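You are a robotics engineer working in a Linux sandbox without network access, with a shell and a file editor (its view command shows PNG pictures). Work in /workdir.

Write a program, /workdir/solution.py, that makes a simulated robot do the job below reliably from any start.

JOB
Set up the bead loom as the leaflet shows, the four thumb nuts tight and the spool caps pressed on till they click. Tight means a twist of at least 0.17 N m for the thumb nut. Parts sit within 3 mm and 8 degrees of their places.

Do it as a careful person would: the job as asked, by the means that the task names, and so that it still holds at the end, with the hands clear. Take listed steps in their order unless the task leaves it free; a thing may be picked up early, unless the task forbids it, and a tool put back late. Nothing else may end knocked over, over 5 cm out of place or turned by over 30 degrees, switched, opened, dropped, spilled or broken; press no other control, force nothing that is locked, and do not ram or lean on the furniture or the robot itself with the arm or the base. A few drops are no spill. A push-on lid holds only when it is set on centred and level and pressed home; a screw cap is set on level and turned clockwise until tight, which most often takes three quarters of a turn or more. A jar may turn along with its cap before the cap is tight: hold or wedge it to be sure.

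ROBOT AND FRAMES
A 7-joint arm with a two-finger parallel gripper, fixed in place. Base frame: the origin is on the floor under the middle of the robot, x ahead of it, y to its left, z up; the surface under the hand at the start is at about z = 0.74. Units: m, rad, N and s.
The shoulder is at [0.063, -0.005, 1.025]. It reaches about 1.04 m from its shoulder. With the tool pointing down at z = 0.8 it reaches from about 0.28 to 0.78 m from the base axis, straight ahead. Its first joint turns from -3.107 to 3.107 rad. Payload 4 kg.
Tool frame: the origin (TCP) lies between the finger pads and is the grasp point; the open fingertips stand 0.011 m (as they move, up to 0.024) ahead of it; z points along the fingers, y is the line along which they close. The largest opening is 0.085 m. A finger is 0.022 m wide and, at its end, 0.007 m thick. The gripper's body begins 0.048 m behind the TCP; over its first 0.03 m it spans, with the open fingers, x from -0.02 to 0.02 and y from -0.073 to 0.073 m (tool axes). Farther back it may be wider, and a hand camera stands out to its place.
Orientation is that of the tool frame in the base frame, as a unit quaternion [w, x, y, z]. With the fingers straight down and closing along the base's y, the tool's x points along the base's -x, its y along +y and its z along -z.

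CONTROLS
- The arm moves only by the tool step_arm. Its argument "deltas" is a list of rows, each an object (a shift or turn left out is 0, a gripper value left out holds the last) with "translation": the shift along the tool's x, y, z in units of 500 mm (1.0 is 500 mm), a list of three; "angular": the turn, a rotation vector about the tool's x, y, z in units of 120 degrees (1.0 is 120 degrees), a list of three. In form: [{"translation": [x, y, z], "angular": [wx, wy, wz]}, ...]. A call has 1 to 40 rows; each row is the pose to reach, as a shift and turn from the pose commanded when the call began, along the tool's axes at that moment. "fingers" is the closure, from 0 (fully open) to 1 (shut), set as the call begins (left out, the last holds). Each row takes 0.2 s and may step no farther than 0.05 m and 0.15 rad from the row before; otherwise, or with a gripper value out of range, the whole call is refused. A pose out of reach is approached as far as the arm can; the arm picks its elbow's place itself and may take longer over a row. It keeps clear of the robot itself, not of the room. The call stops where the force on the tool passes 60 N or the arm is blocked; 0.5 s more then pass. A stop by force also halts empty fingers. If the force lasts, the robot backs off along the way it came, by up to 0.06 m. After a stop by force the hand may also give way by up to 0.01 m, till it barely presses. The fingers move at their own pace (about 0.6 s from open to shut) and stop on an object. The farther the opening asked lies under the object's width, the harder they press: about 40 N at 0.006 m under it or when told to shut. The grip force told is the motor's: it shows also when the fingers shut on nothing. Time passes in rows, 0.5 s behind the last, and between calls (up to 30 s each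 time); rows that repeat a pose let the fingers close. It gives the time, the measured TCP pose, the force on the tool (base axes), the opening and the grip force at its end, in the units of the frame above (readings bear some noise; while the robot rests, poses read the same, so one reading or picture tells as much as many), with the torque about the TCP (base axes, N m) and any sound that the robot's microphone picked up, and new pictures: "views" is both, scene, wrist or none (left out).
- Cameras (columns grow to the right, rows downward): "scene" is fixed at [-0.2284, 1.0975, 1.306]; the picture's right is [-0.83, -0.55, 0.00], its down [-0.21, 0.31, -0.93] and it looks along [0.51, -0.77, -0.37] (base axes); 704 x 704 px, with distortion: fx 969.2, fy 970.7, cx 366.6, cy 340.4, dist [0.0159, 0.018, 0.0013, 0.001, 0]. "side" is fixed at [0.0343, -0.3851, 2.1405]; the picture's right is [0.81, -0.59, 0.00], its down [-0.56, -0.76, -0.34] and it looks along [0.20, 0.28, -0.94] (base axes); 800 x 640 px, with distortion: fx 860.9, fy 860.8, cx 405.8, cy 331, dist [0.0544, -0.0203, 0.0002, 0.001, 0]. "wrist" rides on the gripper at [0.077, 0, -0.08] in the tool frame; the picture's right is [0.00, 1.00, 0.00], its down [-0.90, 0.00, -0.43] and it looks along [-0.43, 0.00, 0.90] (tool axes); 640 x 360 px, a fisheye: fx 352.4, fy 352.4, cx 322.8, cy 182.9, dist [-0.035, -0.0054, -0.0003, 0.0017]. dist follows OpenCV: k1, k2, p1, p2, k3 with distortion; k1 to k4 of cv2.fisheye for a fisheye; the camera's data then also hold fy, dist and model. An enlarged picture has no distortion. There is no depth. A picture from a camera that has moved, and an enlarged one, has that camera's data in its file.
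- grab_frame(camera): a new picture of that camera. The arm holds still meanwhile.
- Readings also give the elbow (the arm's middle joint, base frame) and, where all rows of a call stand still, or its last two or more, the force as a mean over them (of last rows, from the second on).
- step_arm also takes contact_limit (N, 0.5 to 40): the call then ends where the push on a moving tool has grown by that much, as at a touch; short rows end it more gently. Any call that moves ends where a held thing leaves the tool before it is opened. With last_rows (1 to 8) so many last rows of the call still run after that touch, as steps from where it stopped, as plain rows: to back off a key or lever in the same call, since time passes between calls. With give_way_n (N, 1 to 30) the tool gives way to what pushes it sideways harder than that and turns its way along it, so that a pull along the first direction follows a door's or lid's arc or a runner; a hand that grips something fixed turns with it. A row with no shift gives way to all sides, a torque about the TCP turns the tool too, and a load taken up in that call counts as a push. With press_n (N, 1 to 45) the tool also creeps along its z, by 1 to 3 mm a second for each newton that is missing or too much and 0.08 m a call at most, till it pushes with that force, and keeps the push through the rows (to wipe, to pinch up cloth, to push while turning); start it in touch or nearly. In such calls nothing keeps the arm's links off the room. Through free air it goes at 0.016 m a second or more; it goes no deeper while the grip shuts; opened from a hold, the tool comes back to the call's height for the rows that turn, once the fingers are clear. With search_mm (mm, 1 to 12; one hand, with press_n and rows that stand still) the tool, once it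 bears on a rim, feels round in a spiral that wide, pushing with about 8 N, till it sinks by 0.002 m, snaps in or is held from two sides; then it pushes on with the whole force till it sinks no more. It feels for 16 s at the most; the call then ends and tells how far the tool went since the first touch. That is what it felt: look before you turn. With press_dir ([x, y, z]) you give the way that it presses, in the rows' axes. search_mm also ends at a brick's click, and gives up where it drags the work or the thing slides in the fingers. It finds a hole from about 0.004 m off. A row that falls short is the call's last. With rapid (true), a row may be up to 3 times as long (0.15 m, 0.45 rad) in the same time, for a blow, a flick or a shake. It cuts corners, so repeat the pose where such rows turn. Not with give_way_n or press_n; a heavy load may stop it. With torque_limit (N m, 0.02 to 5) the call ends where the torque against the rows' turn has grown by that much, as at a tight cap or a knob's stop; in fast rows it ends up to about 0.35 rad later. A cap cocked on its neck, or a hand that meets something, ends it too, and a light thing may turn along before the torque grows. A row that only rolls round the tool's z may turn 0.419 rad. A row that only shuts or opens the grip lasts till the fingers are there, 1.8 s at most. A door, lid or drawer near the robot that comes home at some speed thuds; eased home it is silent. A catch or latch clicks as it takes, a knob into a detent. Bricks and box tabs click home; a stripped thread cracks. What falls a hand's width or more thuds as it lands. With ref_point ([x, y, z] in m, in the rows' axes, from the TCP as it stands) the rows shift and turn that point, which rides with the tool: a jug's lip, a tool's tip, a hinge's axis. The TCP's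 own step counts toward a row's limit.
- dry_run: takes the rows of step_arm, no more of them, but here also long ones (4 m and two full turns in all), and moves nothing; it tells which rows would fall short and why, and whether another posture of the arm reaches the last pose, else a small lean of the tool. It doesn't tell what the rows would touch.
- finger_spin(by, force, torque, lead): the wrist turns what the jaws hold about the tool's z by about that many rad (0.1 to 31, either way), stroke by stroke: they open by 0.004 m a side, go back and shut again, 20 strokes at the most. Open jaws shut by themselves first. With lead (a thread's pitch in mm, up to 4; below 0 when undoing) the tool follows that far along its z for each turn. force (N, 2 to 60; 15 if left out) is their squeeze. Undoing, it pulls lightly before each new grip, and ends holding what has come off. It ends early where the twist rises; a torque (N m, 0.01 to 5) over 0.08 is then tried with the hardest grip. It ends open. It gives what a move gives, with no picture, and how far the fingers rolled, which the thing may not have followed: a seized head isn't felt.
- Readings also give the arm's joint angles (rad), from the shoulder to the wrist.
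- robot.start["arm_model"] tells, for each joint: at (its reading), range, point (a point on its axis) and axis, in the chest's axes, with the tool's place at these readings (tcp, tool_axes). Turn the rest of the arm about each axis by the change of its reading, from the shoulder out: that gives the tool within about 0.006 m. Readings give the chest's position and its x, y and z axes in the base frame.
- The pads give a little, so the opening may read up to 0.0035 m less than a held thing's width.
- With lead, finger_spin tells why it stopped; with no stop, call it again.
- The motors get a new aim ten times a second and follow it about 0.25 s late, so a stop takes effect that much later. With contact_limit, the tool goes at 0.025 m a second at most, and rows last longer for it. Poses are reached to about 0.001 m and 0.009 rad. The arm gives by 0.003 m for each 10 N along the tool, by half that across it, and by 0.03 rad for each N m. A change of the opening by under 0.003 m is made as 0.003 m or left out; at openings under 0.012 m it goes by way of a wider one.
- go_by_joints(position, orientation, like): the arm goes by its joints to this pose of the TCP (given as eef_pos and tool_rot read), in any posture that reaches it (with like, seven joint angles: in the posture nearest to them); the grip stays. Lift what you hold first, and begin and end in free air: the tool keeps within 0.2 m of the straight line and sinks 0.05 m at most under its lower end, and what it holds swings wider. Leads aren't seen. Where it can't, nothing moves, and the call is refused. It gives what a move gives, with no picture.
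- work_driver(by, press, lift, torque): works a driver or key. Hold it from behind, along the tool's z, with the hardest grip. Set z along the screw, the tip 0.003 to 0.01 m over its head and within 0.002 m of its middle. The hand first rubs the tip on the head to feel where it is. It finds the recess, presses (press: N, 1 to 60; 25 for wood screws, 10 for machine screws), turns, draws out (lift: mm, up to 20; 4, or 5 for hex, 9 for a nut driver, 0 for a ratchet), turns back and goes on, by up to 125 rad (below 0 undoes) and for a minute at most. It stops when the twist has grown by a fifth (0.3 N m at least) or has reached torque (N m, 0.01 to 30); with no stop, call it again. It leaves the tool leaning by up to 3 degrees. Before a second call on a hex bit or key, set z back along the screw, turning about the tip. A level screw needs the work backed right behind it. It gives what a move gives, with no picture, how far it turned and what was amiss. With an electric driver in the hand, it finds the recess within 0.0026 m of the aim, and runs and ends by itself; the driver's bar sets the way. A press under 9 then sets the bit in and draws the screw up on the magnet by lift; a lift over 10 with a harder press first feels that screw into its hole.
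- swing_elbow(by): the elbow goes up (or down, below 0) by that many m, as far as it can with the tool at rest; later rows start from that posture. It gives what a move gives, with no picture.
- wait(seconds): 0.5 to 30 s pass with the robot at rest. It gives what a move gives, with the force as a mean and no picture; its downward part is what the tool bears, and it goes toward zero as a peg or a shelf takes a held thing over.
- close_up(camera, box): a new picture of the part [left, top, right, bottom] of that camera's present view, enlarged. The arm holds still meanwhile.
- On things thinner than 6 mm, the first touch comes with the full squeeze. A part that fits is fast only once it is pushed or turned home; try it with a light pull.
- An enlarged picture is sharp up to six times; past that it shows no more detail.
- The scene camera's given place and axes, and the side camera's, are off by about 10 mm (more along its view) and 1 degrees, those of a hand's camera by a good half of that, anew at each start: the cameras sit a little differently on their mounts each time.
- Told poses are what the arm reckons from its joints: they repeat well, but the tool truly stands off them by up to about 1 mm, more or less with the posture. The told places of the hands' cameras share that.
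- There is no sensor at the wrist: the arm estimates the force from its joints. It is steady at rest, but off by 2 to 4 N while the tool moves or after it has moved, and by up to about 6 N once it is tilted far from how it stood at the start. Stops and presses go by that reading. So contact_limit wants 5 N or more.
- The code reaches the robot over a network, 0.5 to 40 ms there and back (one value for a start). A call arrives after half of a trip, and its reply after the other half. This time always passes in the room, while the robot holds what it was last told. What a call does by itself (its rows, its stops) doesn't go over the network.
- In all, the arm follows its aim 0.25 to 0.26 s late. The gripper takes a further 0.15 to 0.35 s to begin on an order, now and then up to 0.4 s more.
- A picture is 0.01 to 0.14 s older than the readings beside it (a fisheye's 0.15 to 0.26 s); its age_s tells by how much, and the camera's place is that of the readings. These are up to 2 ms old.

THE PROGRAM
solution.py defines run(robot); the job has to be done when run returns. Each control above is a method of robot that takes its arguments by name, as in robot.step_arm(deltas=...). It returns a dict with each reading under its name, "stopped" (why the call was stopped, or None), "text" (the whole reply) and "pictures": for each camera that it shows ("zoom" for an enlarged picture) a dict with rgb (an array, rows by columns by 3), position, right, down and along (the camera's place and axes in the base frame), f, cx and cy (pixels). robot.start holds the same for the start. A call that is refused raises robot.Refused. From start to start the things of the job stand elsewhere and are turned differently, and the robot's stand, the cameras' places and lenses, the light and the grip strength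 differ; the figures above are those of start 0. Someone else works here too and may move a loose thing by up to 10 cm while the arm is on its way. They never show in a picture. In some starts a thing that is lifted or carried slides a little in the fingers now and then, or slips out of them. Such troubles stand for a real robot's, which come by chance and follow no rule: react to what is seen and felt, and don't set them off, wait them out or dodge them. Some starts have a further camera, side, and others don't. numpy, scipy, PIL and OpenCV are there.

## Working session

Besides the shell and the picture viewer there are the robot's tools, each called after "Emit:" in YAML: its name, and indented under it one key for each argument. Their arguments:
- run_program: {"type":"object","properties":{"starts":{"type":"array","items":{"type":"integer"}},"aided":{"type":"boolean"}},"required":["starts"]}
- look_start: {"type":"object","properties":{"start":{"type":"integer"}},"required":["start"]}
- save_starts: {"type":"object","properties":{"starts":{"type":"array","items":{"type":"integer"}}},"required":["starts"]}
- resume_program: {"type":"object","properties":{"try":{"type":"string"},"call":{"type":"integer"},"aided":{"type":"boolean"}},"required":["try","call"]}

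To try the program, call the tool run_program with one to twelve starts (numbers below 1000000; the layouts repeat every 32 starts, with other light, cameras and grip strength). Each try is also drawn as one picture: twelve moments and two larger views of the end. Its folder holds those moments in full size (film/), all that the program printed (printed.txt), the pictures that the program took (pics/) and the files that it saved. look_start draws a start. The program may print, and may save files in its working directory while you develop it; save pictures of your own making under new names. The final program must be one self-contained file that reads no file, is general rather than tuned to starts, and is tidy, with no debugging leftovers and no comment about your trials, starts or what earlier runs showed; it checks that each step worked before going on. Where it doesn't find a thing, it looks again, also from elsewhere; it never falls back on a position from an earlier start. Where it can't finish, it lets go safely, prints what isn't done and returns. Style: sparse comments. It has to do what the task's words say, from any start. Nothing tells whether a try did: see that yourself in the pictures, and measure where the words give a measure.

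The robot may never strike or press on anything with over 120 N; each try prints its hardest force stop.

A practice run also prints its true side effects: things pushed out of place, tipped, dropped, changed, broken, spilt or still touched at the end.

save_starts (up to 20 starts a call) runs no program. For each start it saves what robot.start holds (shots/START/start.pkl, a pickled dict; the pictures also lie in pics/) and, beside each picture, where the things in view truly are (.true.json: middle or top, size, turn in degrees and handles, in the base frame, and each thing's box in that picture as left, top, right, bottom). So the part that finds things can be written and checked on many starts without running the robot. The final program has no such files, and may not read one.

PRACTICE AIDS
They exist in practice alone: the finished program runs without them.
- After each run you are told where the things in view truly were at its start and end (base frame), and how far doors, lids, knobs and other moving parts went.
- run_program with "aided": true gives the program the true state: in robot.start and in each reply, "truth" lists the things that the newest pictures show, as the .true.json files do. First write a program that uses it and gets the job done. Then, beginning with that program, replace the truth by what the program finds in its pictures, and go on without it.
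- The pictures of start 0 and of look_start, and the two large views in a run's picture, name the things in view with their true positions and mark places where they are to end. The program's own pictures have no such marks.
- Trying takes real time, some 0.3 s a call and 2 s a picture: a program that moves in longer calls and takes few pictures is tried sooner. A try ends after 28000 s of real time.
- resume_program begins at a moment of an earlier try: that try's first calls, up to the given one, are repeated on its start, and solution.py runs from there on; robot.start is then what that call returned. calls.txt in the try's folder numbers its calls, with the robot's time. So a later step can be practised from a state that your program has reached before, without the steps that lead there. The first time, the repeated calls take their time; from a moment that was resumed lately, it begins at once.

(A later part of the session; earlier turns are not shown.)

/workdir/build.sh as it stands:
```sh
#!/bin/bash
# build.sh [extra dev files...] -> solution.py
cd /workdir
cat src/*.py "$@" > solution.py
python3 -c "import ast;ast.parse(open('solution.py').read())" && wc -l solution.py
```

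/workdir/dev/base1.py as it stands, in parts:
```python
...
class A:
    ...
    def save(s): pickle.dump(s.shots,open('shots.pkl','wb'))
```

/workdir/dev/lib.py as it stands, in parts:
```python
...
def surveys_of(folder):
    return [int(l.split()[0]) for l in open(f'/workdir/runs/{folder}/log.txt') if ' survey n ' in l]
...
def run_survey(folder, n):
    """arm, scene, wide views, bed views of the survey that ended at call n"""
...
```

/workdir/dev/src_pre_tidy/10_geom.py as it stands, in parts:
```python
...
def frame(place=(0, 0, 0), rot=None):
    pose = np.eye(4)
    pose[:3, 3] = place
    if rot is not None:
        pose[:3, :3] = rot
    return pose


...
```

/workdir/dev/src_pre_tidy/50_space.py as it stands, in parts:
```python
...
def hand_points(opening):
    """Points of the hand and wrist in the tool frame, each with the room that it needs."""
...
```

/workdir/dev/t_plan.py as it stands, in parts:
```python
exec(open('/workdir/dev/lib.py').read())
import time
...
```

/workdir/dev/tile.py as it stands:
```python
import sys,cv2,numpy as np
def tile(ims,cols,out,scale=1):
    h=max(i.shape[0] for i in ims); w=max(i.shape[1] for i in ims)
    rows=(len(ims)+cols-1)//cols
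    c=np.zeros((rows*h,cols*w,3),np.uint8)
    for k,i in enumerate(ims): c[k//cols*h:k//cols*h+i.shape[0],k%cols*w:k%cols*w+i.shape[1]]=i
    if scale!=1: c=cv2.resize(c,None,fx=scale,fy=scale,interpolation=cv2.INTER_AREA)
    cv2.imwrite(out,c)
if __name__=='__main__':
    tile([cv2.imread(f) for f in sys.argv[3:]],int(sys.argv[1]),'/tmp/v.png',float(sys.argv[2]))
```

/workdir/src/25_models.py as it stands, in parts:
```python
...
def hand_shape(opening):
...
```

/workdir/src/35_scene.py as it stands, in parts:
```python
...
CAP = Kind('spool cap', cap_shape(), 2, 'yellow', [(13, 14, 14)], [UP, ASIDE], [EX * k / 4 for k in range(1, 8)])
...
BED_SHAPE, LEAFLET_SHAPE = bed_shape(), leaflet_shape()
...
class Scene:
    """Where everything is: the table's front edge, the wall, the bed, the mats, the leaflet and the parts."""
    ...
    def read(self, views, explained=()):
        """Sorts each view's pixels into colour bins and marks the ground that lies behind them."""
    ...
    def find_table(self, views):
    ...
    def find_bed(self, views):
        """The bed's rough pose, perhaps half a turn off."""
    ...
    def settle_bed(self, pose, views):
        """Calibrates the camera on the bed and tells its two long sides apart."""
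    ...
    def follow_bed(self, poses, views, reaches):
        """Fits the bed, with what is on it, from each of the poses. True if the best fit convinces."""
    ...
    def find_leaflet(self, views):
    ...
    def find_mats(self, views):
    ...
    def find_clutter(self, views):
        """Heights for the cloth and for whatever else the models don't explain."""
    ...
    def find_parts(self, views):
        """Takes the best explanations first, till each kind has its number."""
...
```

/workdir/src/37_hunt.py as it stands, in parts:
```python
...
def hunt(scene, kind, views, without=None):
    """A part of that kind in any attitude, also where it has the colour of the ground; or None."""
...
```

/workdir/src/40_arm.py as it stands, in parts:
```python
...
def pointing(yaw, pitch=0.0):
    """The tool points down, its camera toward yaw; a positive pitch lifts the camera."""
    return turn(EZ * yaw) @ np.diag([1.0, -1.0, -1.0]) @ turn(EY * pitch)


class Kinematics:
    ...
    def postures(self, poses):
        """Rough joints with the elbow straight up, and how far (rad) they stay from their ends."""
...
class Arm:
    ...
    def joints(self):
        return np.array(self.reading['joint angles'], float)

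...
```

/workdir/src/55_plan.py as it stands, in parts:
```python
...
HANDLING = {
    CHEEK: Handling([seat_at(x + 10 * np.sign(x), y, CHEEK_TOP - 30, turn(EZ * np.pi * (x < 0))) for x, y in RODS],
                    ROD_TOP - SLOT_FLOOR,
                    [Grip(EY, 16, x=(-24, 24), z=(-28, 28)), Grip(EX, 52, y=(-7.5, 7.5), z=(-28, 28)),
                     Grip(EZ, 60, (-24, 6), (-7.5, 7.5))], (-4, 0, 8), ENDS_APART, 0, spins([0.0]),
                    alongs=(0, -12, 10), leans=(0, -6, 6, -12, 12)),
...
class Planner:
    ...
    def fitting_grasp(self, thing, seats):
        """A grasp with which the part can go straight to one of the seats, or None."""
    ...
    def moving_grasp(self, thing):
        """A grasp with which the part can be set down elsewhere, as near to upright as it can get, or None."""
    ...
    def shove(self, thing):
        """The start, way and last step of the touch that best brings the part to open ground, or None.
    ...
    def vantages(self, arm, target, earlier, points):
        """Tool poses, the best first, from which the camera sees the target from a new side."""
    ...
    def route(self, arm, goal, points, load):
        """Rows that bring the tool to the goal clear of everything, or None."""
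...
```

```bash
cd /workdir; cat dev/lib.py | head -120; cat dev/trace.py
```

```text
import sys,glob,pickle,os
sys.path.insert(0,'/workdir/dev')
exec(compile(''.join(open(f).read() for f in sorted(glob.glob('/workdir/src/*.py'))),'src','exec'))
from tile import tile
def start(k): return pickle.load(open(f'/workdir/shots/{k}/start.pkl','rb'))
def draw(view,shape,pose,im=None,col=(0,255,0),others=(),reach=.5):
    im=view.rgb[...,::-1].copy() if im is None else im
    m=match_edges(view,shape,pose,reach*MM,others)
    if m is None: return im
    for p,n,c,o in zip(m['pixels'],m['normals'],m['clear'],m['offsets']):
        t=n[::-1]*[1,-1]*1.5
        good=c>.5 and abs(o)<max(.35*MM,m['pixel'])
        cv2.line(im,tuple(((p-t)*16).astype(int).tolist()),tuple(((p+t)*16).astype(int).tolist()),col if good else (0,0,255),1,cv2.LINE_AA,4)
    return im
class Rig:
    def __init__(s): s.fix=np.eye(4); s.mount=np.eye(4)
    @property
    def eye(s): return s.mount@s.fix
def survey(k):
    f=sorted(glob.glob(f'/workdir/runs/*_start{k}/survey.pkl'))[-1]
    d=pickle.load(open(f,'rb')); rig=Rig(); views=[]
    for s in d['shots']:
        v=View(dict(s['pic'],rgb=cv2.imdecode(s['png'],1)),rig); v.tag=s['tag']; v.truth=s['truth']; v.hand=hand_shape(s['opening']); v.told_tool=s['tool']; views.append(v)
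    m=np.mean([inv(v.told_tool)@v.told for v in views],0); u,_,w=np.linalg.svd(m[:3,:3]); rig.mount=frame(m[:3,3],u@w)
    return rig,views,d['start']
def ortho(views,z=.745,res=.001,x0=.15,x1=1.05,y0=-.7,y1=.7):
    X,Y=np.meshgrid(np.arange(x1,x0,-res),np.arange(y1,y0,-res),indexing='ij'); P=np.stack([X,Y,0*X+z],-1)
    best=np.full(X.shape,9.); out=np.zeros(X.shape+(3,),np.uint8)
    for v in views:
        px=v.project(P); ok=v.inside(px,2)
        ok[ok]=~v.hidden(P[ok],[])
        d=norm(P[...,:2]-v.pose[:2,3]); ok&=d<best; best[ok]=d[ok]; out[ok]=sample(v.rgb,px[ok])
    return out
def calibrated(k):
    rig,views,st=survey(k); rig.fix,P=pickle.load(open('/workdir/dev/cal.pkl','rb'))[k]
    return rig,views,st,P
def kind_of(n): return next(k for k in KINDS if all(w in n.split() for w in k.name.split()))
def load_scene(k):
    rig,views,st=survey(k); d=pickle.load(open(f'/workdir/dev/scene{k}.pkl','rb')); rig.fix=d['fix']
    S=Scene(views[:2]); S.__dict__.update(d['scene']); S.mats=[(mat_shape(w),p) for w,p in d['mats']]
    S.loose=[Thing(kind_of(n),p) for n,p in d['loose']]
    return rig,views,st,S
def crops(views,place,things,r=.045,size=250,others=()):
    out=[]
    for v in views:
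        c=v.project(place); h=r*v.f/apply(inv(v.pose),place)[2]; s=size/(2*h)
        im=cv2.warpAffine(v.rgb[...,::-1],np.array([[s,0,size/2-s*c[0]],[0,s,size/2-s*c[1]]]),(size,size),flags=cv2.INTER_CUBIC)
        for t in things:
            m=match_edges(v,t.shape,t.pose,.5*MM,others)
            if m is None: continue
            for p,cl,o in zip((m['pixels']-c)*s+size/2,m['clear'],m['offsets']):
                cv2.circle(im,tuple(p.round().astype(int).tolist()),0,(0,255,0) if cl>.5 and abs(o)<max(.35*MM,m['pixel']) else (0,0,255),-1)
        out.append(im)
    while len(out)<6: out.append(np.zeros((size,size,3),np.uint8))
    return np.hstack(out[:6])
import json, zlib, re
def surveys_of(folder):
    return [int(l.split()[0]) for l in open(f'/workdir/runs/{folder}/log.txt') if ' survey n ' in l]
def run_state(folder, n):
    d = pickle.loads(zlib.decompress(open(f'/workdir/runs/{folder}/state{n:04d}.pkl', 'rb').read())); K = {k.name: k for k in KINDS}
    kin = Kinematics.__new__(Kinematics); kin.__dict__ = d['kin']
    arm = Arm.__new__(Arm); arm.__dict__ = dict(d['arm'], kinematics=kin)
    s = Scene.__new__(Scene); s.__dict__ = dict({'wall': -0.586, **d['scene']}, evidence=evidence_table(), mats=[], loose=[Thing(K[n], p) for n, p in d['loose']], fitted=[(K[n], p) for n, p in d['fitted']])
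    for t, v in zip(s.loose, d['sups']): t.support = v
    return arm, s
@functools.cache
def shot_files(folder):
    calls = [int(l.split()[0]) for l in open(f'/workdir/runs/{folder}/calls.txt') if l.split()[-1] == 'close_up']
    files = sorted(glob.glob(f'/workdir/runs/{folder}/pics/*_zoom.json'), key=lambda f: int(os.path.basename(f).split('_')[0]))
    return dict(zip(calls, [f[:-5] for f in files]))
def run_view(folder, n, arm, opening=0.085):
    base = shot_files(folder)[n]
    v = View(dict(json.load(open(base + '.json')), rgb=cv2.imread(base + '.png')[..., ::-1].copy()), arm); v.hand = hand_shape(opening); v.n = n
    return v
def run_survey(folder, n):
    """arm, scene, wide views, bed views of the survey that ended at call n"""
    arm, s = run_state(folder, n)
    calls = [(int(l.split()[0]), l.split()[-1]) for l in open(f'/workdir/runs/{folder}/calls.txt') if l[0].isdigit()]
    shots = [c for c, name in calls if name == 'close_up' and c <= n]
    pairs = []
    while len(shots) > 1 and shots[-1] - shots[-2] == 1 and len(pairs) < 36: pairs = shots[-2:] + pairs; shots = shots[:-2]
    views = [run_view(folder, c, arm) for c in pairs]
    while abs(views[0].pose[2, 3] - views[10].pose[2, 3]) > .004: views = views[1:]
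    return arm, s, views[:24], views[24:]


# ---- dev tracing (not in the final file)
import re, pickle, time, os, sys, traceback
LOG = open('log.txt', 'w')
class Proxy:
    def __init__(s, robot): s._r = robot; s.n = 0; s.start = robot.start; s.Refused = robot.Refused; s.t = 0; s.truth = None
    def __getattr__(s, name):
        f = getattr(s._r, name)
        def call(**k):
            s.n += 1; r = f(**k); s.t = r.get('t', s.t); s.truth = r.get('truth', s.truth)
            if name not in ('close_up', 'dry_run'):
                extra = [l for l in r['text'].split('\n') if not l.startswith(('stops so far', 't:', 'eef_pos', 'tool_rot', 'contact_force', 'wrist_torque', 'opening', 'finger_force', 'joint', 'elbow', 'chest', 'mean', 'truth'))]
                if 'press_n' in k and len(k['deltas']) > 1: log('   press', k['press_n'], r['eef_pos'][2], r['contact_force'])
                if extra and any(extra) and name != 'swing_elbow': log('   !', name, re.sub('; the commanded pose[^|]*', '', ' | '.join(extra))[:200], 'F', r.get('contact_force'), 'w', r.get('opening'))
            return r
        return call
P = None
def f3(v): return '(' + ' '.join('%.1f' % x for x in np.ravel(v)) + ')'
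def log(*a): print('%d %.0f' % (P.n, P.t), *a, file=LOG, flush=True)
def delta(a, b, axes=np.eye(3)):
    t = twist_between(a, b); return f3(axes.T @ t[:3] * 1e3) + f3(axes.T @ t[3:] / DEG)
def overlay(name, shape, pose, views, others=()):
    ims = []
    for v in views[:3]:
        im = v.rgb[..., ::-1].copy(); m = match_edges(v, shape, pose, .5 * MM, others)
        if m is not None:
            for p, c, o in zip(m['pixels'], m['clear'], m['offsets']):
                cv2.circle(im, tuple(p.round().astype(int).tolist()), 1, (0, 255, 0) if c > .5 and abs(o) < max(.35 * MM, m['pixel']) else (0, 0, 255), -1)
        ims.append(cv2.resize(im, (480, 480), interpolation=cv2.INTER_AREA))
    if ims: cv2.imwrite('o%04d_%s.jpg' % (P.n, name), np.hstack(ims))
LAST = []
def wrap_method(cls, name, after, before=lambda *a, **k: None):
    if not hasattr(cls, name): return
    f = getattr(cls, name)
    def g(*a, **k):
        b = before(*a, **k)
        try: r = f(*a, **k)
        except Exception as e:
            if not getattr(e, 'logged', 0): log('XX', name, repr(e)); e.logged = 1
            raise
        after(b, r, *a, **k); return r
    setattr(cls, name, g)
def tilt(p): return round(np.arccos(np.clip(p[2, 2], -1, 1)) / DEG)
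def keep_view(b, r, *a, **k): LAST.append(r); del LAST[:-4]
wrap_method(Arm, 'close_up', keep_view)
def a_inspect(b, r, job, thing):
    S = job.scene; extra = ''
    if S.on_bed(thing.place):
        off = inv(S.bed) @ thing.pose; seat = min(HANDLING[thing.kind].seats, key=lambda s: norm(s[:3, 3] - off[:3, 3]))
        extra = 'SEAT %s %s' % (f3((off - seat)[:3, 3] * 1e3), job.sits_in(thing, seat))
    log('inspect', thing.kind.name, f3(thing.place * 1e3), 'tilt', tilt(thing.pose), 'moved', f3((thing.place - b[:3, 3]) * 1e3), 'sup %.2f' % thing.support, extra)
    overlay('inspect', thing.shape, thing.pose, LAST[-2:], S.solids(thing.place, thing))
wrap_method(Job, 'inspect', a_inspect, lambda job, thing: thing.pose.copy())
wrap_method(Job, 'jiggle', lambda b, r, job, p, rad: log('jiggle', rad, 'sank %.1f' % ((b - job.arm.tool[2, 3]) * 1e3), job.arm.force), lambda job, *a: job.arm.tool[2, 3])
wrap_method(Job, 'set_down', lambda b, r, job: log('set down', f3(job.scene.loose[-1].place * 1e3), 'tilt', tilt(job.scene.loose[-1].pose), 'lean %.0f' % (lean_of(job.arm.tool) / DEG)))
WEIGHED = []; ROLLS = []; GRIP = [0]
wrap_method(Arm, 'roll', lambda b, r, arm, by, *a, **k: by > 0 and (ROLLS.append(r), GRIP.__setitem__(0, arm.reading['finger_force'])))
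wrap_method(Scene, 'confirm', lambda b, r, s, kind, *a: r and log('confirm', kind.name, 'sup %.2f col %.2f' % (r.support, r.colours / r.shape.radius ** 2)))
wrap_method(Scene, 'weighed', lambda b, r, *a: WEIGHED.append(r.support))
wrap_method(Scene, 'confirm', lambda b, r, s, kind, *a: r or log('unconfirmed', kind.name, '%.2f' % max(WEIGHED or [0])), lambda *a: WEIGHED.clear())
wrap_method(Planner, 'route', lambda b, r, pl, arm, goal, *a: r is None and log('   noroute', f3(arm.joints), f3(pl.kinematics.postures(goal)[0]), f3(goal[:3, 3] * 1e3)))
wrap_method(Job, 'come_to', lambda b, r, job, g: r or log('XX come_to', delta(g, job.arm.tool)))
wrap_method(Job, 'shove', lambda b, r, job, t: log('SHOVE', t.kind.name, f3(t.place * 1e3)))
wrap_method(Planner, 'shove', lambda b, r, pl, t: r and log('shove plan', 'drag' if r[2][2] else 'push', f3(apply(inv(pl.scene.bed), t.place) * 1e3), 'way', f3(r[1] * 1e3), 'lean %.0f' % (lean_of(r[0]) / DEG)))
plain_hunt = hunt
def hunt(scene, kind, views, without=None):
    r = plain_hunt(scene, kind, views, without)
    log('HUNT', kind.name, len(views), without and '%.2f' % without.support, r and f3(r.place * 1e3) + ' tilt %d sup %.2f' % (tilt(r.pose), r.support)); return r
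wrap_method(Job, 'look_over', lambda b, r, job: log('LOOKED OVER', len(job.scene.fitted)))
wrap_method(Job, 'tighten', lambda b, r, job, nut, seat: log('tightened', r))
wrap_method(Job, 'twist_top', lambda b, r, job, *a: log('TIGHTEN', r[0] > TIGHT, 'torque %.3f' % r[0], 'h %.1f' % (r[1] * 1e3)))
wrap_method(Job, 'run_down', lambda b, r, job, nut, seat: (log('ran down', len(ROLLS), '%.2f' % sum(ROLLS), 'grip', GRIP[0]), ROLLS.clear(), checkpoint(job)))
wrap_method(Job, 'press', lambda b, r, job, cap, seat: log('PRESS', r, 'clicks', job.arm.clicks, 'h %.1f' % (job.height_over(cap, seat) * 1e3)))
wrap_method(Arm, 'twist', lambda b, r, arm, *k: log('twist', 'z %.1f' % (arm.tool[2, 3] * 1e3), arm.force, 'lead %.0f' % (arm.lead * 1e3), np.round(np.reshape(r, (3, -1)).mean(1), 2)))
def a_pick(b, r, job, thing, g):
    log('pick', r, 'lean %.0f' % (lean_of(g.pose @ g.hold) / DEG), 'fit' if g.direct else 'down', 'w %.1f/%.1f' % (job.arm.opening * 1e3, g.width * 1e3), 'F', job.arm.reading['finger_force'], 'q3 %.2f' % job.arm.joints[2])
    if not r: overlay('pick', thing.shape, g.pose, LAST[-1:])
wrap_method(Job, 'pick', a_pick)
def a_held(b, r, job):
    log('held', delta(b, job.held.pose), 'sup %.2f' % job.held.support); overlay('held', job.held.shape, LAST[-1].tool @ job.held.pose, LAST[-1:])
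wrap_method(Job, 'see_held', a_held, lambda job: job.held.pose.copy())
def a_bed(b, r, job, views):
    o = job.scene.solids()[:-1]
    log('bed', delta(b, job.scene.bed), 'sup %.2f' % edge_support(BED_SHAPE, job.scene.bed, views, o)[0]); overlay('bed', BED_SHAPE, job.scene.bed, views, o)
wrap_method(Job, 'track_bed', a_bed, lambda job, views: job.scene.bed.copy())
def a_slide(b, r, job, target, *a):
    log('slide', r, 'off', delta(job.scene.bed @ target @ inv(job.held.pose), job.arm.tool, job.arm.tool[:3, :3]), 'F', f3(job.arm.force - b))
wrap_method(Job, 'slide_home', a_slide, lambda job, *a: job.arm.force)
def a_survey(b, r, job, *a):
    log('survey n', len(job.scene.loose), 'fix', delta(np.eye(4), job.arm.fix), 'bed', f3(job.scene.bed[:3, 3] * 1e3), 'wall %.3f' % job.scene.wall); checkpoint(job)
wrap_method(Job, 'survey', a_survey)
def checkpoint(job):
    s = job.scene; a = job.arm
    d = dict(scene={k: v for k, v in s.__dict__.items() if k not in ('evidence', 'loose', 'fitted', 'mats')}, loose=[(t.kind.name, t.pose) for t in s.loose], sups=[t.support for t in s.loose],
             fitted=[(k.name, p) for k, p in s.fitted], arm={k: v for k, v in a.__dict__.items() if k not in ('robot', 'reading', 'kinematics', 'watch')}, kin=a.kinematics.__dict__,
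             held=job.held and (job.held.kind.name, job.held.pose, job.held.width))
    import zlib
    open('state%04d.pkl' % P.n, 'wb').write(zlib.compress(pickle.dumps(d), 1))
wrap_method(Job, 'advance', lambda b, r, job, kind: (log('-- done', kind.name, len(job.scene.fitted)), checkpoint(job)))
wrap_method(Arm, 'follow', lambda b, r, arm, poses, *a, **k: r or arm.reading['stopped'] or log('   short', delta(list(poses)[-1], arm.tool), f3(arm.joints)))
def restore(robot, path):
    import zlib
    d = pickle.loads(zlib.decompress(open(path, 'rb').read())); K = {k.name: k for k in KINDS}
    kin = Kinematics.__new__(Kinematics); kin.__dict__ = d['kin']
    arm = Arm.__new__(Arm); arm.__dict__ = dict(d['arm'], robot=robot, reading=robot.start, kinematics=kin)
    old = Arm.__init__, Arm.__new__
    Arm.__init__ = lambda self, robot, watch: self.__dict__.update(arm.__dict__, watch=watch, lead=0.0); job = Job(robot); Arm.__init__ = old[0]
    s = Scene.__new__(Scene); s.__dict__ = dict({'wall': -0.586, **d['scene']}, evidence=evidence_table(), mats=[], loose=[Thing(K[n], p) for n, p in d['loose']], fitted=[(K[n], p) for n, p in d['fitted']])
    for t, v in zip(s.loose, d.get('sups', [])): t.support = v
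    job.scene = s; job.held = d['held'] and Held(K[d['held'][0]], *d['held'][1:]); job.calibrated = True; job.arm.clicks = 0
    return job
real_run = run
def run(robot):
    global P
    P = Proxy(robot); t0 = time.process_time()
    try: experiment(P)
    except Exception: log(traceback.format_exc()); print(traceback.format_exc()[-400:])
    log('cpu %.0f' % (time.process_time() - t0))
def experiment(robot): real_run(robot)
def b_watch(job):
    if job.held and job.arm.opening < job.held.width - 4 * MM: log('XX slip at', f3(job.arm.tool[:3, 3] * 1e3), 'front %.0f' % (job.scene.front * 1e3))
wrap_method(Job, 'watch_hold', lambda *a: None, b_watch)
wrap_method(Arm, 'unwind', lambda b, r, arm, g: log('unwind', f3(arm.joints)))
import resource
wrap_method(Job, 'finish', lambda b, r, job: log('rss', resource.getrusage(resource.RUSAGE_SELF).ru_maxrss // 1024))
wrap_method(Job, 'feel_down', lambda b, r, job, g, *a: r > 1.5 * MM and log('   felt %.1f of %.1f' % (r * 1e3, (b[0] - g[2, 3]) * 1e3), 'F', f3(b[1]), f3(job.arm.force), 'lean %.0f' % (lean_of(g) / DEG)), lambda job, *a: (job.arm.tool[2, 3], job.arm.force))
```

```bash
cd /workdir; cat > /tmp/same.py <<'E'
import sys,re
which=sys.argv[1]
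code=open('/workdir/dev/lib.py').read().replace("'/workdir/src/*.py'",repr(which+'/*.py'))
exec(code)
folder='047_start118'
n=surveys_of(folder)[0]
arm,s,wide,bed=run_survey(folder,n)
views=wide+bed
S=Scene(wide); S.find_table(wide); rough=S.find_bed(wide); S.bed=rough; S.find_leaflet(wide)
out=[rough]
out.append(S.settle_bed(S.bed,views)); S.find_table(wide); S.find_leaflet(wide); S.find_mats(wide); S.find_clutter(wide); S.find_parts(views)
out+= [S.bed,S.wall,S.front,S.cloth.sum()]+[t.pose for t in S.loose]
t=next(t for t in S.loose if t.kind is CAP); h=hunt(S,CAP,views,t); out.append(h.pose if h else 0)
S.follow_bed([S.bed],views,[3,2,1]); out.append(S.bed)
rnd=np.random.default_rng(0)
for t in S.loose[::3]:
    P=Planner(arm.kinematics,S,rnd,t)
    g=P.moving_grasp(t); out+=[g.pose,g.hold,g.worth] if g else [0]
    g=P.fitting_grasp(t,HANDLING[t.kind].seats); out+=[g.pose,g.hold,g.worth] if g else [0]
o=P.shove(t); out+=list(o) if o else [0]
import json
arm.reading=dict(eef_pos=[.5,0,1.0],tool_rot=[0,0,1,0],opening=.085,**{'joint angles':arm.kinematics.postures(frame([.5,0,1.],pointing(np.pi)))[0].tolist()}); arm.aim=arm.tool
v=next(P.vantages(arm,t.place,[],hand_points(.085))); out+=list(v)
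r=P.route(arm,v[0],hand_points(.085),None); out.append(r if r is not None else 0)
out.append(np.array(hand_shape(.03).boxes)); out.append(LEAFLET_SHAPE.hulls[0])
np.save(sys.argv[2],np.concatenate([np.ravel(np.array(o,float)) for o in out])); print(len(S.loose),len(out))
E
(python3 /tmp/same.py /workdir/src /tmp/new.npy & python3 /tmp/same.py /workdir/dev/src_pre_tidy /tmp/old.npy; wait) 2>&1 | tail; python3 -c "
import numpy as np
a,b=np.load('/tmp/new.npy'),np.load('/tmp/old.npy'); print(a.shape,b.shape,np.abs(a-b).max())"
```

```text
18 63
18 63
(1528,) (1528,) 0.0
```

```bash
cd /workdir; rm -rf dev/src_049; cp -r src dev/src_049; ./build.sh dev/trace.py; df -h /workdir | tail -1
```

```text
2655 solution.py
/dev/vda        252G   21G   61G  26% /
```

Emit:
run_program:
  starts: [160,161,162,163,164,187,188,191]

```text
start 160: the program ran to its end; ended at 3212 s after 2517 calls; force stops 0; side effects: none; picture: runs/049_start160/film.png
truly, at the start (base frame, m): loom bed middle [0.518, -0.02, 0.791], turned 75.0 degrees; loom cheek middle [0.643, 0.345, 0.748], turned -93.0 degrees; loom cheek middle [0.565, 0.335, 0.779], turned 90.0 degrees; loom cheek middle [0.548, 0.438, 0.749], turned 163.0 degrees; loom cheek middle [0.57, 0.214, 0.779], turned -51.0 degrees; warp roller middle [0.447, 0.29, 0.76], turned -180.0 degrees; spring bridge middle [0.565, -0.335, 0.757], turned -180.0 degrees; black thread spool middle [0.37, -0.403, 0.765], turned -62.0 degrees; teal seed bead tin middle [0.323, 0.194, 0.76], turned 142.0 degrees; warp roller middle [0.393, 0.29, 0.76], turned -180.0 degrees; spring bridge middle [0.511, -0.335, 0.757], turned -180.0 degrees; white thread spool middle [0.314, -0.476, 0.753], turned 178.0 degrees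; red seed bead tin middle [0.321, 0.383, 0.76], turned -150.0 degrees; thumb nut middle [0.44, -0.274, 0.757], turned -18.0 degrees; thumb nut middle [0.492, -0.247, 0.757], turned -89.0 degrees; thumb nut middle [0.454, -0.362, 0.757], turned 90.0 degrees
truly, at the end (base frame, m): loom bed middle [0.516, -0.019, 0.791], turned 75.0 degrees; loom cheek middle [0.532, -0.152, 0.789], turned -105.0 degrees; loom cheek middle [0.502, 0.116, 0.789], turned 75.0 degrees; loom cheek middle [0.435, -0.126, 0.789], turned -106.0 degrees; loom cheek middle [0.598, 0.089, 0.789], turned 74.0 degrees; warp roller middle [0.553, 0.114, 0.807], turned 74.0 degrees; spring bridge middle [0.547, 0.092, 0.827], turned -106.0 degrees; black thread spool middle [0.467, -0.042, 0.78], turned 17.0 degrees; teal seed bead tin middle [0.542, -0.063, 0.77], turned 136.0 degrees; warp roller middle [0.481, -0.15, 0.807], turned 75.0 degrees; spring bridge middle [0.486, -0.13, 0.827], turned -105.0 degrees; white thread spool middle [0.486, 0.027, 0.78], turned -48.0 degrees; red seed bead tin middle [0.561, 0.007, 0.77], turned -176.0 degrees; thumb nut middle [0.499, 0.106, 0.839], turned 31.0 degrees; thumb nut middle [0.534, -0.143, 0.839], turned -64.0 degrees; thumb nut middle [0.595, 0.079, 0.839], turned 119.0 degrees
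Looking again: the cheek slipped out of the fingers.
Looking again: the cheek slipped out of the fingers.
Looking again: the white spool slipped out of the fingers.
The loom is set up.

start 161: the program ran to its end; ended at 2019 s after 1498 calls; force stops 0; side effects: none; picture: runs/049_start161/film.png
truly, at the start (base frame, m): loom bed middle [0.565, -0.002, 0.791], turned -96.0 degrees; loom cheek middle [0.432, 0.404, 0.779], turned 21.0 degrees; loom cheek middle [0.779, 0.314, 0.77], turned 50.0 degrees; loom cheek middle [0.411, 0.219, 0.779], turned -25.0 degrees; loom cheek middle [0.691, 0.212, 0.77], turned -90.0 degrees; warp roller middle [0.491, 0.312, 0.76], turned 179.0 degrees; spring bridge middle [0.597, -0.367, 0.757], turned 84.0 degrees; black thread spool middle [0.45, -0.36, 0.765], turned 84.0 degrees; teal seed bead tin middle [0.559, 0.359, 0.76], turned -60.0 degrees; warp roller middle [0.437, 0.314, 0.76], turned 179.0 degrees; spring bridge middle [0.52, -0.319, 0.757], turned -89.0 degrees; white thread spool middle [0.563, -0.453, 0.756], turned 177.0 degrees; red seed bead tin middle [0.359, 0.394, 0.76], turned -89.0 degrees; thumb nut middle [0.504, -0.252, 0.757], turned 90.0 degrees; thumb nut middle [0.502, -0.21, 0.748], turned -29.0 degrees; thumb nut middle [0.454, -0.274, 0.757], turned 77.0 degrees
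truly, at the end (base frame, m): loom bed middle [0.563, 0.0, 0.791], turned -96.0 degrees; loom cheek middle [0.527, 0.13, 0.789], turned 83.0 degrees; loom cheek middle [0.499, -0.118, 0.789], turned -96.0 degrees; loom cheek middle [0.627, 0.118, 0.789], turned 83.0 degrees; loom cheek middle [0.598, -0.129, 0.789], turned -97.0 degrees; warp roller middle [0.578, 0.136, 0.807], turned 83.0 degrees; spring bridge middle [0.55, -0.114, 0.827], turned 84.0 degrees; black thread spool middle [0.609, 0.032, 0.78], turned 158.0 degrees; teal seed bead tin middle [0.53, 0.04, 0.77], turned -55.0 degrees; warp roller middle [0.547, -0.135, 0.807], turned 83.0 degrees; spring bridge middle [0.575, 0.115, 0.827], turned -97.0 degrees; white thread spool middle [0.6, -0.04, 0.78], turned -110.0 degrees; red seed bead tin middle [0.523, -0.031, 0.77], turned -99.0 degrees; thumb nut middle [0.625, 0.109, 0.839], turned 127.0 degrees; thumb nut middle [0.5, -0.109, 0.839], turned 27.0 degrees; thumb nut middle [0.526, 0.12, 0.839], turned 115.0 degrees
Looking again: the thumb nut is not where it was.
The loom is set up.

start 162: the program ran to its end; ended at 2090 s after 1495 calls; force stops 0; side effects: none; picture: runs/049_start162/film.png
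truly, at the start (base frame, m): loom bed middle [0.509, -0.056, 0.791], turned 138.0 degrees; loom cheek middle [0.571, 0.271, 0.779], turned -72.0 degrees; loom cheek middle [0.615, 0.285, 0.779], turned 90.0 degrees; loom cheek middle [0.337, 0.248, 0.77], turned -90.0 degrees; loom cheek middle [0.737, 0.232, 0.77], turned 118.0 degrees; warp roller middle [0.533, 0.198, 0.76], turned -69.0 degrees; spring bridge middle [0.615, -0.385, 0.757], turned -180.0 degrees; black thread spool middle [0.454, -0.483, 0.765], turned 39.0 degrees; teal seed bead tin middle [0.372, 0.356, 0.756], turned -27.0 degrees; warp roller middle [0.443, 0.24, 0.76], turned -180.0 degrees; spring bridge middle [0.561, -0.385, 0.757], turned -180.0 degrees; white thread spool middle [0.639, -0.514, 0.753], turned -178.0 degrees; red seed bead tin middle [0.384, 0.285, 0.76], turned 90.0 degrees; thumb nut middle [0.505, -0.421, 0.757], turned -30.0 degrees; thumb nut middle [0.504, -0.357, 0.757], turned 90.0 degrees; thumb nut middle [0.452, -0.387, 0.757], turned 21.0 degrees
truly, at the end (base frame, m): loom bed middle [0.509, -0.056, 0.791], turned 138.0 degrees; loom cheek middle [0.45, 0.065, 0.789], turned 138.0 degrees; loom cheek middle [0.568, -0.177, 0.789], turned -42.0 degrees; loom cheek middle [0.383, -0.009, 0.789], turned 138.0 degrees; loom cheek middle [0.636, -0.102, 0.789], turned -42.0 degrees; warp roller middle [0.61, -0.149, 0.807], turned -42.0 degrees; spring bridge middle [0.594, -0.133, 0.827], turned -43.0 degrees; black thread spool middle [0.508, -0.111, 0.78], turned 81.0 degrees; teal seed bead tin middle [0.56, -0.054, 0.77], turned -126.0 degrees; warp roller middle [0.408, 0.036, 0.807], turned 138.0 degrees; spring bridge middle [0.424, 0.022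, 0.827], turned -43.0 degrees; white thread spool middle [0.455, -0.063, 0.78], turned 13.0 degrees; red seed bead tin middle [0.507, -0.005, 0.77], turned 48.0 degrees; thumb nut middle [0.561, -0.17, 0.839], turned -14.0 degrees; thumb nut middle [0.39, -0.015, 0.839], turned 113.0 degrees; thumb nut middle [0.458, 0.059, 0.839], turned 85.0 degrees
The loom is set up.

start 163: the program ran to its end; ended at 1989 s after 1436 calls; force stops 0; side effects: none; picture: runs/049_start163/film.png
truly, at the start (base frame, m): loom bed middle [0.481, 0.058, 0.791], turned -142.0 degrees; loom cheek middle [0.64, 0.539, 0.749], turned -1.0 degrees; loom cheek middle [0.745, 0.447, 0.77], turned 135.0 degrees; loom cheek middle [0.401, 0.34, 0.779], turned 112.0 degrees; loom cheek middle [0.673, 0.251, 0.77], turned -16.0 degrees; warp roller middle [0.538, 0.317, 0.76], turned -35.0 degrees; spring bridge middle [0.619, -0.235, 0.757], turned -177.0 degrees; black thread spool middle [0.366, -0.316, 0.765], turned -170.0 degrees; teal seed bead tin middle [0.557, 0.5, 0.757], turned 5.0 degrees; warp roller middle [0.443, 0.39, 0.76], turned -180.0 degrees; spring bridge middle [0.565, -0.238, 0.757], turned -177.0 degrees; white thread spool middle [0.552, -0.342, 0.765], turned -23.0 degrees; red seed bead tin middle [0.568, 0.435, 0.76], turned 141.0 degrees; thumb nut middle [0.504, -0.159, 0.757], turned 93.0 degrees; thumb nut middle [0.526, -0.214, 0.757], turned -67.0 degrees; thumb nut middle [0.51, -0.268, 0.757], turned 93.0 degrees
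truly, at the end (base frame, m): loom bed middle [0.48, 0.061, 0.791], turned -142.0 degrees; loom cheek middle [0.412, -0.055, 0.789], turned -142.0 degrees; loom cheek middle [0.351, 0.025, 0.789], turned -142.0 degrees; loom cheek middle [0.548, 0.177, 0.789], turned 38.0 degrees; loom cheek middle [0.61, 0.098, 0.789], turned 38.0 degrees; warp roller middle [0.372, -0.022, 0.807], turned -142.0 degrees; spring bridge middle [0.571, 0.132, 0.827], turned -143.0 degrees; black thread spool middle [0.535, 0.05, 0.78], turned -118.0 degrees; teal seed bead tin middle [0.487, 0.112, 0.77], turned -46.0 degrees; warp roller middle [0.589, 0.146, 0.807], turned 38.0 degrees; spring bridge middle [0.39, -0.009, 0.827], turned -143.0 degrees; white thread spool middle [0.478, 0.006, 0.78], turned 15.0 degrees; red seed bead tin middle [0.43, 0.068, 0.77], turned 114.0 degrees; thumb nut middle [0.602, 0.092, 0.839], turned 107.0 degrees; thumb nut middle [0.42, -0.049, 0.839], turned -64.0 degrees; thumb nut middle [0.359, 0.03, 0.839], turned 123.0 degrees
Looking again: the red tin slipped out of the fingers.
The loom is set up.

start 164: the program ran to its end; ended at 2306 s after 1666 calls; force stops 0; side effects: none; picture: runs/049_start164/film.png
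truly, at the start (base frame, m): loom bed middle [0.64, 0.08, 0.791], turned -90.0 degrees; loom cheek middle [0.568, 0.482, 0.779], turned 175.0 degrees; loom cheek middle [0.758, 0.246, 0.77], turned 37.0 degrees; loom cheek middle [0.653, 0.487, 0.779], turned 7.0 degrees; loom cheek middle [0.842, 0.354, 0.77], turned -160.0 degrees; warp roller middle [0.525, 0.258, 0.751], turned 87.0 degrees; spring bridge middle [0.715, -0.235, 0.757], turned -180.0 degrees; black thread spool middle [0.423, -0.3, 0.753], turned -92.0 degrees; teal seed bead tin middle [0.484, 0.345, 0.76], turned 90.0 degrees; warp roller middle [0.543, 0.39, 0.76], turned -180.0 degrees; spring bridge middle [0.606, -0.252, 0.757], turned 99.0 degrees; white thread spool middle [0.463, -0.197, 0.765], turned -53.0 degrees; red seed bead tin middle [0.47, 0.449, 0.76], turned 68.0 degrees; thumb nut middle [0.587, -0.112, 0.751], turned -66.0 degrees; thumb nut middle [0.555, -0.191, 0.757], turned -72.0 degrees; thumb nut middle [0.666, -0.115, 0.751], turned 38.0 degrees
truly, at the end (base frame, m): loom bed middle [0.639, 0.082, 0.791], turned -90.0 degrees; loom cheek middle [0.589, 0.208, 0.789], turned 90.0 degrees; loom cheek middle [0.689, 0.208, 0.789], turned 90.0 degrees; loom cheek middle [0.688, -0.042, 0.789], turned -90.0 degrees; loom cheek middle [0.588, -0.042, 0.789], turned -90.0 degrees; warp roller middle [0.638, 0.219, 0.807], turned 90.0 degrees; spring bridge middle [0.639, 0.197, 0.827], turned -90.0 degrees; black thread spool middle [0.681, 0.119, 0.78], turned -107.0 degrees; teal seed bead tin middle [0.604, 0.119, 0.77], turned 100.0 degrees; warp roller middle [0.639, -0.054, 0.807], turned 90.0 degrees; spring bridge middle [0.639, -0.033, 0.827], turned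 90.0 degrees; white thread spool middle [0.681, 0.047, 0.78], turned 14.0 degrees; red seed bead tin middle [0.603, 0.047, 0.77], turned 71.0 degrees; thumb nut middle [0.589, -0.033, 0.839], turned 168.0 degrees; thumb nut middle [0.589, 0.197, 0.839], turned -48.0 degrees; thumb nut middle [0.689, -0.033, 0.839], turned -1.0 degrees
Looking again: the thumb nut slipped out of the fingers.
Looking again: the thumb nut is not where it was.
Looking again: the thumb nut slipped out of the fingers.
The loom is set up.

start 187: the program ran to its end; ended at 1937 s after 1385 calls; force stops 0; side effects: none; picture: runs/049_start187/film.png
truly, at the start (base frame, m): loom bed middle [0.554, 0.164, 0.791], turned -176.0 degrees; loom cheek middle [0.631, 0.465, 0.779], turned -35.0 degrees; loom cheek middle [0.829, 0.46, 0.77], turned 151.0 degrees; loom cheek middle [0.675, 0.526, 0.779], turned 46.0 degrees; loom cheek middle [0.679, 0.303, 0.77], turned 109.0 degrees; warp roller middle [0.547, 0.44, 0.76], turned -180.0 degrees; spring bridge middle [0.693, -0.253, 0.757], turned 136.0 degrees; black thread spool middle [0.41, -0.247, 0.765], turned 146.0 degrees; teal seed bead tin middle [0.39, 0.502, 0.757], turned 170.0 degrees; warp roller middle [0.493, 0.44, 0.76], turned -180.0 degrees; spring bridge middle [0.611, -0.185, 0.757], turned -180.0 degrees; white thread spool middle [0.469, -0.141, 0.765], turned -130.0 degrees; red seed bead tin middle [0.512, 0.534, 0.76], turned 179.0 degrees; thumb nut middle [0.597, -0.012, 0.748], turned -16.0 degrees; thumb nut middle [0.501, -0.227, 0.757], turned 84.0 degrees; thumb nut middle [0.617, -0.097, 0.757], turned 2.0 degrees
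truly, at the end (base frame, m): loom bed middle [0.552, 0.165, 0.791], turned -177.0 degrees; loom cheek middle [0.43, 0.108, 0.789], turned -177.0 degrees; loom cheek middle [0.424, 0.208, 0.789], turned -176.0 degrees; loom cheek middle [0.674, 0.222, 0.789], turned 3.0 degrees; loom cheek middle [0.68, 0.123, 0.789], turned 3.0 degrees; warp roller middle [0.688, 0.172, 0.807], turned -177.0 degrees; spring bridge middle [0.667, 0.171, 0.827], turned -176.0 degrees; black thread spool middle [0.591, 0.125, 0.78], turned -166.0 degrees; teal seed bead tin middle [0.585, 0.204, 0.77], turned 11.0 degrees; warp roller middle [0.415, 0.157, 0.807], turned -176.0 degrees; spring bridge middle [0.437, 0.159, 0.827], turned 3.0 degrees; white thread spool middle [0.518, 0.121, 0.78], turned -98.0 degrees; red seed bead tin middle [0.514, 0.199, 0.77], turned 156.0 degrees; thumb nut middle [0.434, 0.208, 0.839], turned 5.0 degrees; thumb nut middle [0.44, 0.108, 0.839], turned 115.0 degrees; thumb nut middle [0.663, 0.221, 0.839], turned 17.0 degrees
The loom is set up.

start 188: the program ran to its end; ended at 2032 s after 1463 calls; force stops 0; side effects: none; picture: runs/049_start188/film.png
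truly, at the start (base frame, m): loom bed middle [0.433, 0.035, 0.791], turned 178.0 degrees; loom cheek middle [0.374, 0.444, 0.779], turned -7.0 degrees; loom cheek middle [0.595, 0.185, 0.77], turned 36.0 degrees; loom cheek middle [0.52, 0.398, 0.779], turned 131.0 degrees; loom cheek middle [0.635, 0.277, 0.77], turned -172.0 degrees; warp roller middle [0.447, 0.353, 0.76], turned -179.0 degrees; spring bridge middle [0.583, -0.338, 0.757], turned 37.0 degrees; black thread spool middle [0.305, -0.321, 0.765], turned 169.0 degrees; teal seed bead tin middle [0.289, 0.291, 0.757], turned -30.0 degrees; warp roller middle [0.393, 0.352, 0.76], turned -179.0 degrees; spring bridge middle [0.511, -0.285, 0.757], turned -180.0 degrees; white thread spool middle [0.348, -0.197, 0.765], turned -179.0 degrees; red seed bead tin middle [0.374, 0.242, 0.757], turned -95.0 degrees; thumb nut middle [0.499, -0.13, 0.748], turned 75.0 degrees; thumb nut middle [0.472, -0.245, 0.757], turned -162.0 degrees; thumb nut middle [0.454, -0.313, 0.757], turned 90.0 degrees
truly, at the end (base frame, m): loom bed middle [0.433, 0.035, 0.791], turned 178.0 degrees; loom cheek middle [0.56, 0.08, 0.789], turned -2.0 degrees; loom cheek middle [0.556, -0.02, 0.789], turned -2.0 degrees; loom cheek middle [0.306, -0.01, 0.789], turned 178.0 degrees; loom cheek middle [0.31, 0.09, 0.789], turned 178.0 degrees; warp roller middle [0.296, 0.04, 0.807], turned 178.0 degrees; spring bridge middle [0.548, 0.031, 0.827], turned 178.0 degrees; black thread spool middle [0.467, -0.008, 0.78], turned -145.0 degrees; teal seed bead tin middle [0.471, 0.07, 0.77], turned 158.0 degrees; warp roller middle [0.57, 0.029, 0.807], turned 178.0 degrees; spring bridge middle [0.318, 0.039, 0.827], turned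 -3.0 degrees; white thread spool middle [0.395, -0.006, 0.78], turned -147.0 degrees; red seed bead tin middle [0.398, 0.072, 0.77], turned -8.0 degrees; thumb nut middle [0.316, -0.01, 0.839], turned 79.0 degrees; thumb nut middle [0.32, 0.089, 0.839], turned 168.0 degrees; thumb nut middle [0.55, 0.08, 0.839], turned 87.0 degrees
Looking again: the cheek slipped out of the fingers.
Looking again: the thumb nut slipped out of the fingers.
The loom is set up.

start 191: the program ran to its end; ended at 1871 s after 1328 calls; force stops 0; side effects: none; picture: runs/049_start191/film.png
truly, at the start (base frame, m): loom bed middle [0.391, 0.136, 0.791], turned 45.0 degrees; loom cheek middle [0.251, 0.554, 0.77], turned -143.0 degrees; loom cheek middle [0.515, 0.485, 0.779], turned 90.0 degrees; loom cheek middle [0.457, 0.395, 0.779], turned 90.0 degrees; loom cheek middle [0.543, 0.384, 0.779], turned 97.0 degrees; warp roller middle [0.397, 0.44, 0.76], turned -180.0 degrees; spring bridge middle [0.538, -0.167, 0.757], turned 28.0 degrees; black thread spool middle [0.254, -0.2, 0.765], turned -168.0 degrees; teal seed bead tin middle [0.465, 0.539, 0.76], turned 180.0 degrees; warp roller middle [0.343, 0.44, 0.76], turned -180.0 degrees; spring bridge middle [0.461, -0.185, 0.757], turned -180.0 degrees; white thread spool middle [0.308, -0.322, 0.753], turned 179.0 degrees; red seed bead tin middle [0.264, 0.428, 0.76], turned -39.0 degrees; thumb nut middle [0.399, -0.065, 0.748], turned -16.0 degrees; thumb nut middle [0.404, -0.157, 0.757], turned 90.0 degrees; thumb nut middle [0.404, -0.212, 0.757], turned 90.0 degrees
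truly, at the end (base frame, m): loom bed middle [0.39, 0.138, 0.791], turned 45.0 degrees; loom cheek middle [0.336, 0.015, 0.789], turned -135.0 degrees; loom cheek middle [0.266, 0.085, 0.789], turned -135.0 degrees; loom cheek middle [0.513, 0.191, 0.789], turned 45.0 degrees; loom cheek middle [0.443, 0.262, 0.789], turned 45.0 degrees; warp roller middle [0.293, 0.042, 0.807], turned 45.0 degrees; spring bridge middle [0.472, 0.219, 0.827], turned 45.0 degrees; black thread spool middle [0.335, 0.143, 0.78], turned -92.0 degrees; teal seed bead tin middle [0.39, 0.087, 0.77], turned 138.0 degrees; warp roller middle [0.487, 0.235, 0.807], turned 45.0 degrees; spring bridge middle [0.309, 0.057, 0.827], turned -136.0 degrees; white thread spool middle [0.385, 0.193, 0.78], turned -165.0 degrees; red seed bead tin middle [0.441, 0.138, 0.77], turned -91.0 degrees; thumb nut middle [0.273, 0.092, 0.839], turned 82.0 degrees; thumb nut middle [0.343, 0.021, 0.839], turned 103.0 degrees; thumb nut middle [0.436, 0.254, 0.839], turned 142.0 degrees
The loom is set up.
```

```bash
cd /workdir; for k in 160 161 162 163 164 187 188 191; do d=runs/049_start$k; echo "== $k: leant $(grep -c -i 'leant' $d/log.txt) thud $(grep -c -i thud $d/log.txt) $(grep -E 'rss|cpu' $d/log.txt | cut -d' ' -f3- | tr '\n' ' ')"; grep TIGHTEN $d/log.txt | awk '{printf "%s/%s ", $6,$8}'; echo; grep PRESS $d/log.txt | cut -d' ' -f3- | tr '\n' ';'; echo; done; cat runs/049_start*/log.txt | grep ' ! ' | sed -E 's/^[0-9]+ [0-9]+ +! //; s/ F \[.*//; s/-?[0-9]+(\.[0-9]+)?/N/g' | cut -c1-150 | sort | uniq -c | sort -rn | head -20
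```

```text
== 160: leant 0 thud 0 rss 375 cpu 489 
0.379/2.1 0.362/2.4 0.359/2.2 0.387/2.3 0.347/2.2 0.345/2.2 0.401/2.0 0.386/1.5 0.325/1.7 0.369/1.8 0.360/1.1 
PRESS True clicks 1 h -0.8;PRESS True clicks 2 h -0.0;
== 161: leant 0 thud 0 rss 333 cpu 202 
0.309/1.1 0.302/1.5 0.189/1.3 0.290/1.4 0.270/1.0 
PRESS True clicks 1 h 0.9;PRESS True clicks 2 h 0.4;
== 162: leant 0 thud 0 rss 354 cpu 186 
0.318/1.9 0.356/1.8 0.344/1.4 0.386/1.7 0.341/1.7 
PRESS True clicks 1 h 0.2;PRESS True clicks 2 h -0.1;
== 163: leant 0 thud 0 rss 362 cpu 216 
0.300/1.2 0.322/1.4 0.266/0.9 0.290/1.5 
PRESS True clicks 1 h 0.2;PRESS True clicks 2 h -0.4;
== 164: leant 0 thud 0 rss 331 cpu 258 
0.364/0.8 0.363/0.5 0.257/1.3 0.266/1.6 
PRESS True clicks 1 h 0.3;PRESS True clicks 2 h 0.3;
== 187: leant 0 thud 0 rss 356 cpu 289 
0.367/0.4 0.404/0.7 0.257/0.1 0.278/0.0 
PRESS True clicks 1 h -0.5;PRESS True clicks 2 h -1.2;
== 188: leant 0 thud 0 rss 339 cpu 222 
0.423/1.2 0.291/0.9 0.385/1.2 0.310/0.7 
PRESS True clicks 1 h 0.0;PRESS True clicks 2 h -0.0;
== 191: leant 0 thud 0 rss 317 cpu 189 
0.323/1.1 0.300/0.7 0.313/0.7 0.265/0.8 
PRESS True clicks 1 h -0.1;PRESS True clicks 2 h 0.0;
     65 step_arm stopped in row N: the torque grew by the amount asked
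     18 step_arm stopped in row N: the force on the tool changed by as much as was asked
     16 step_arm heard: snap
      8 step_arm stopped in row N: the held thing left the tool
```

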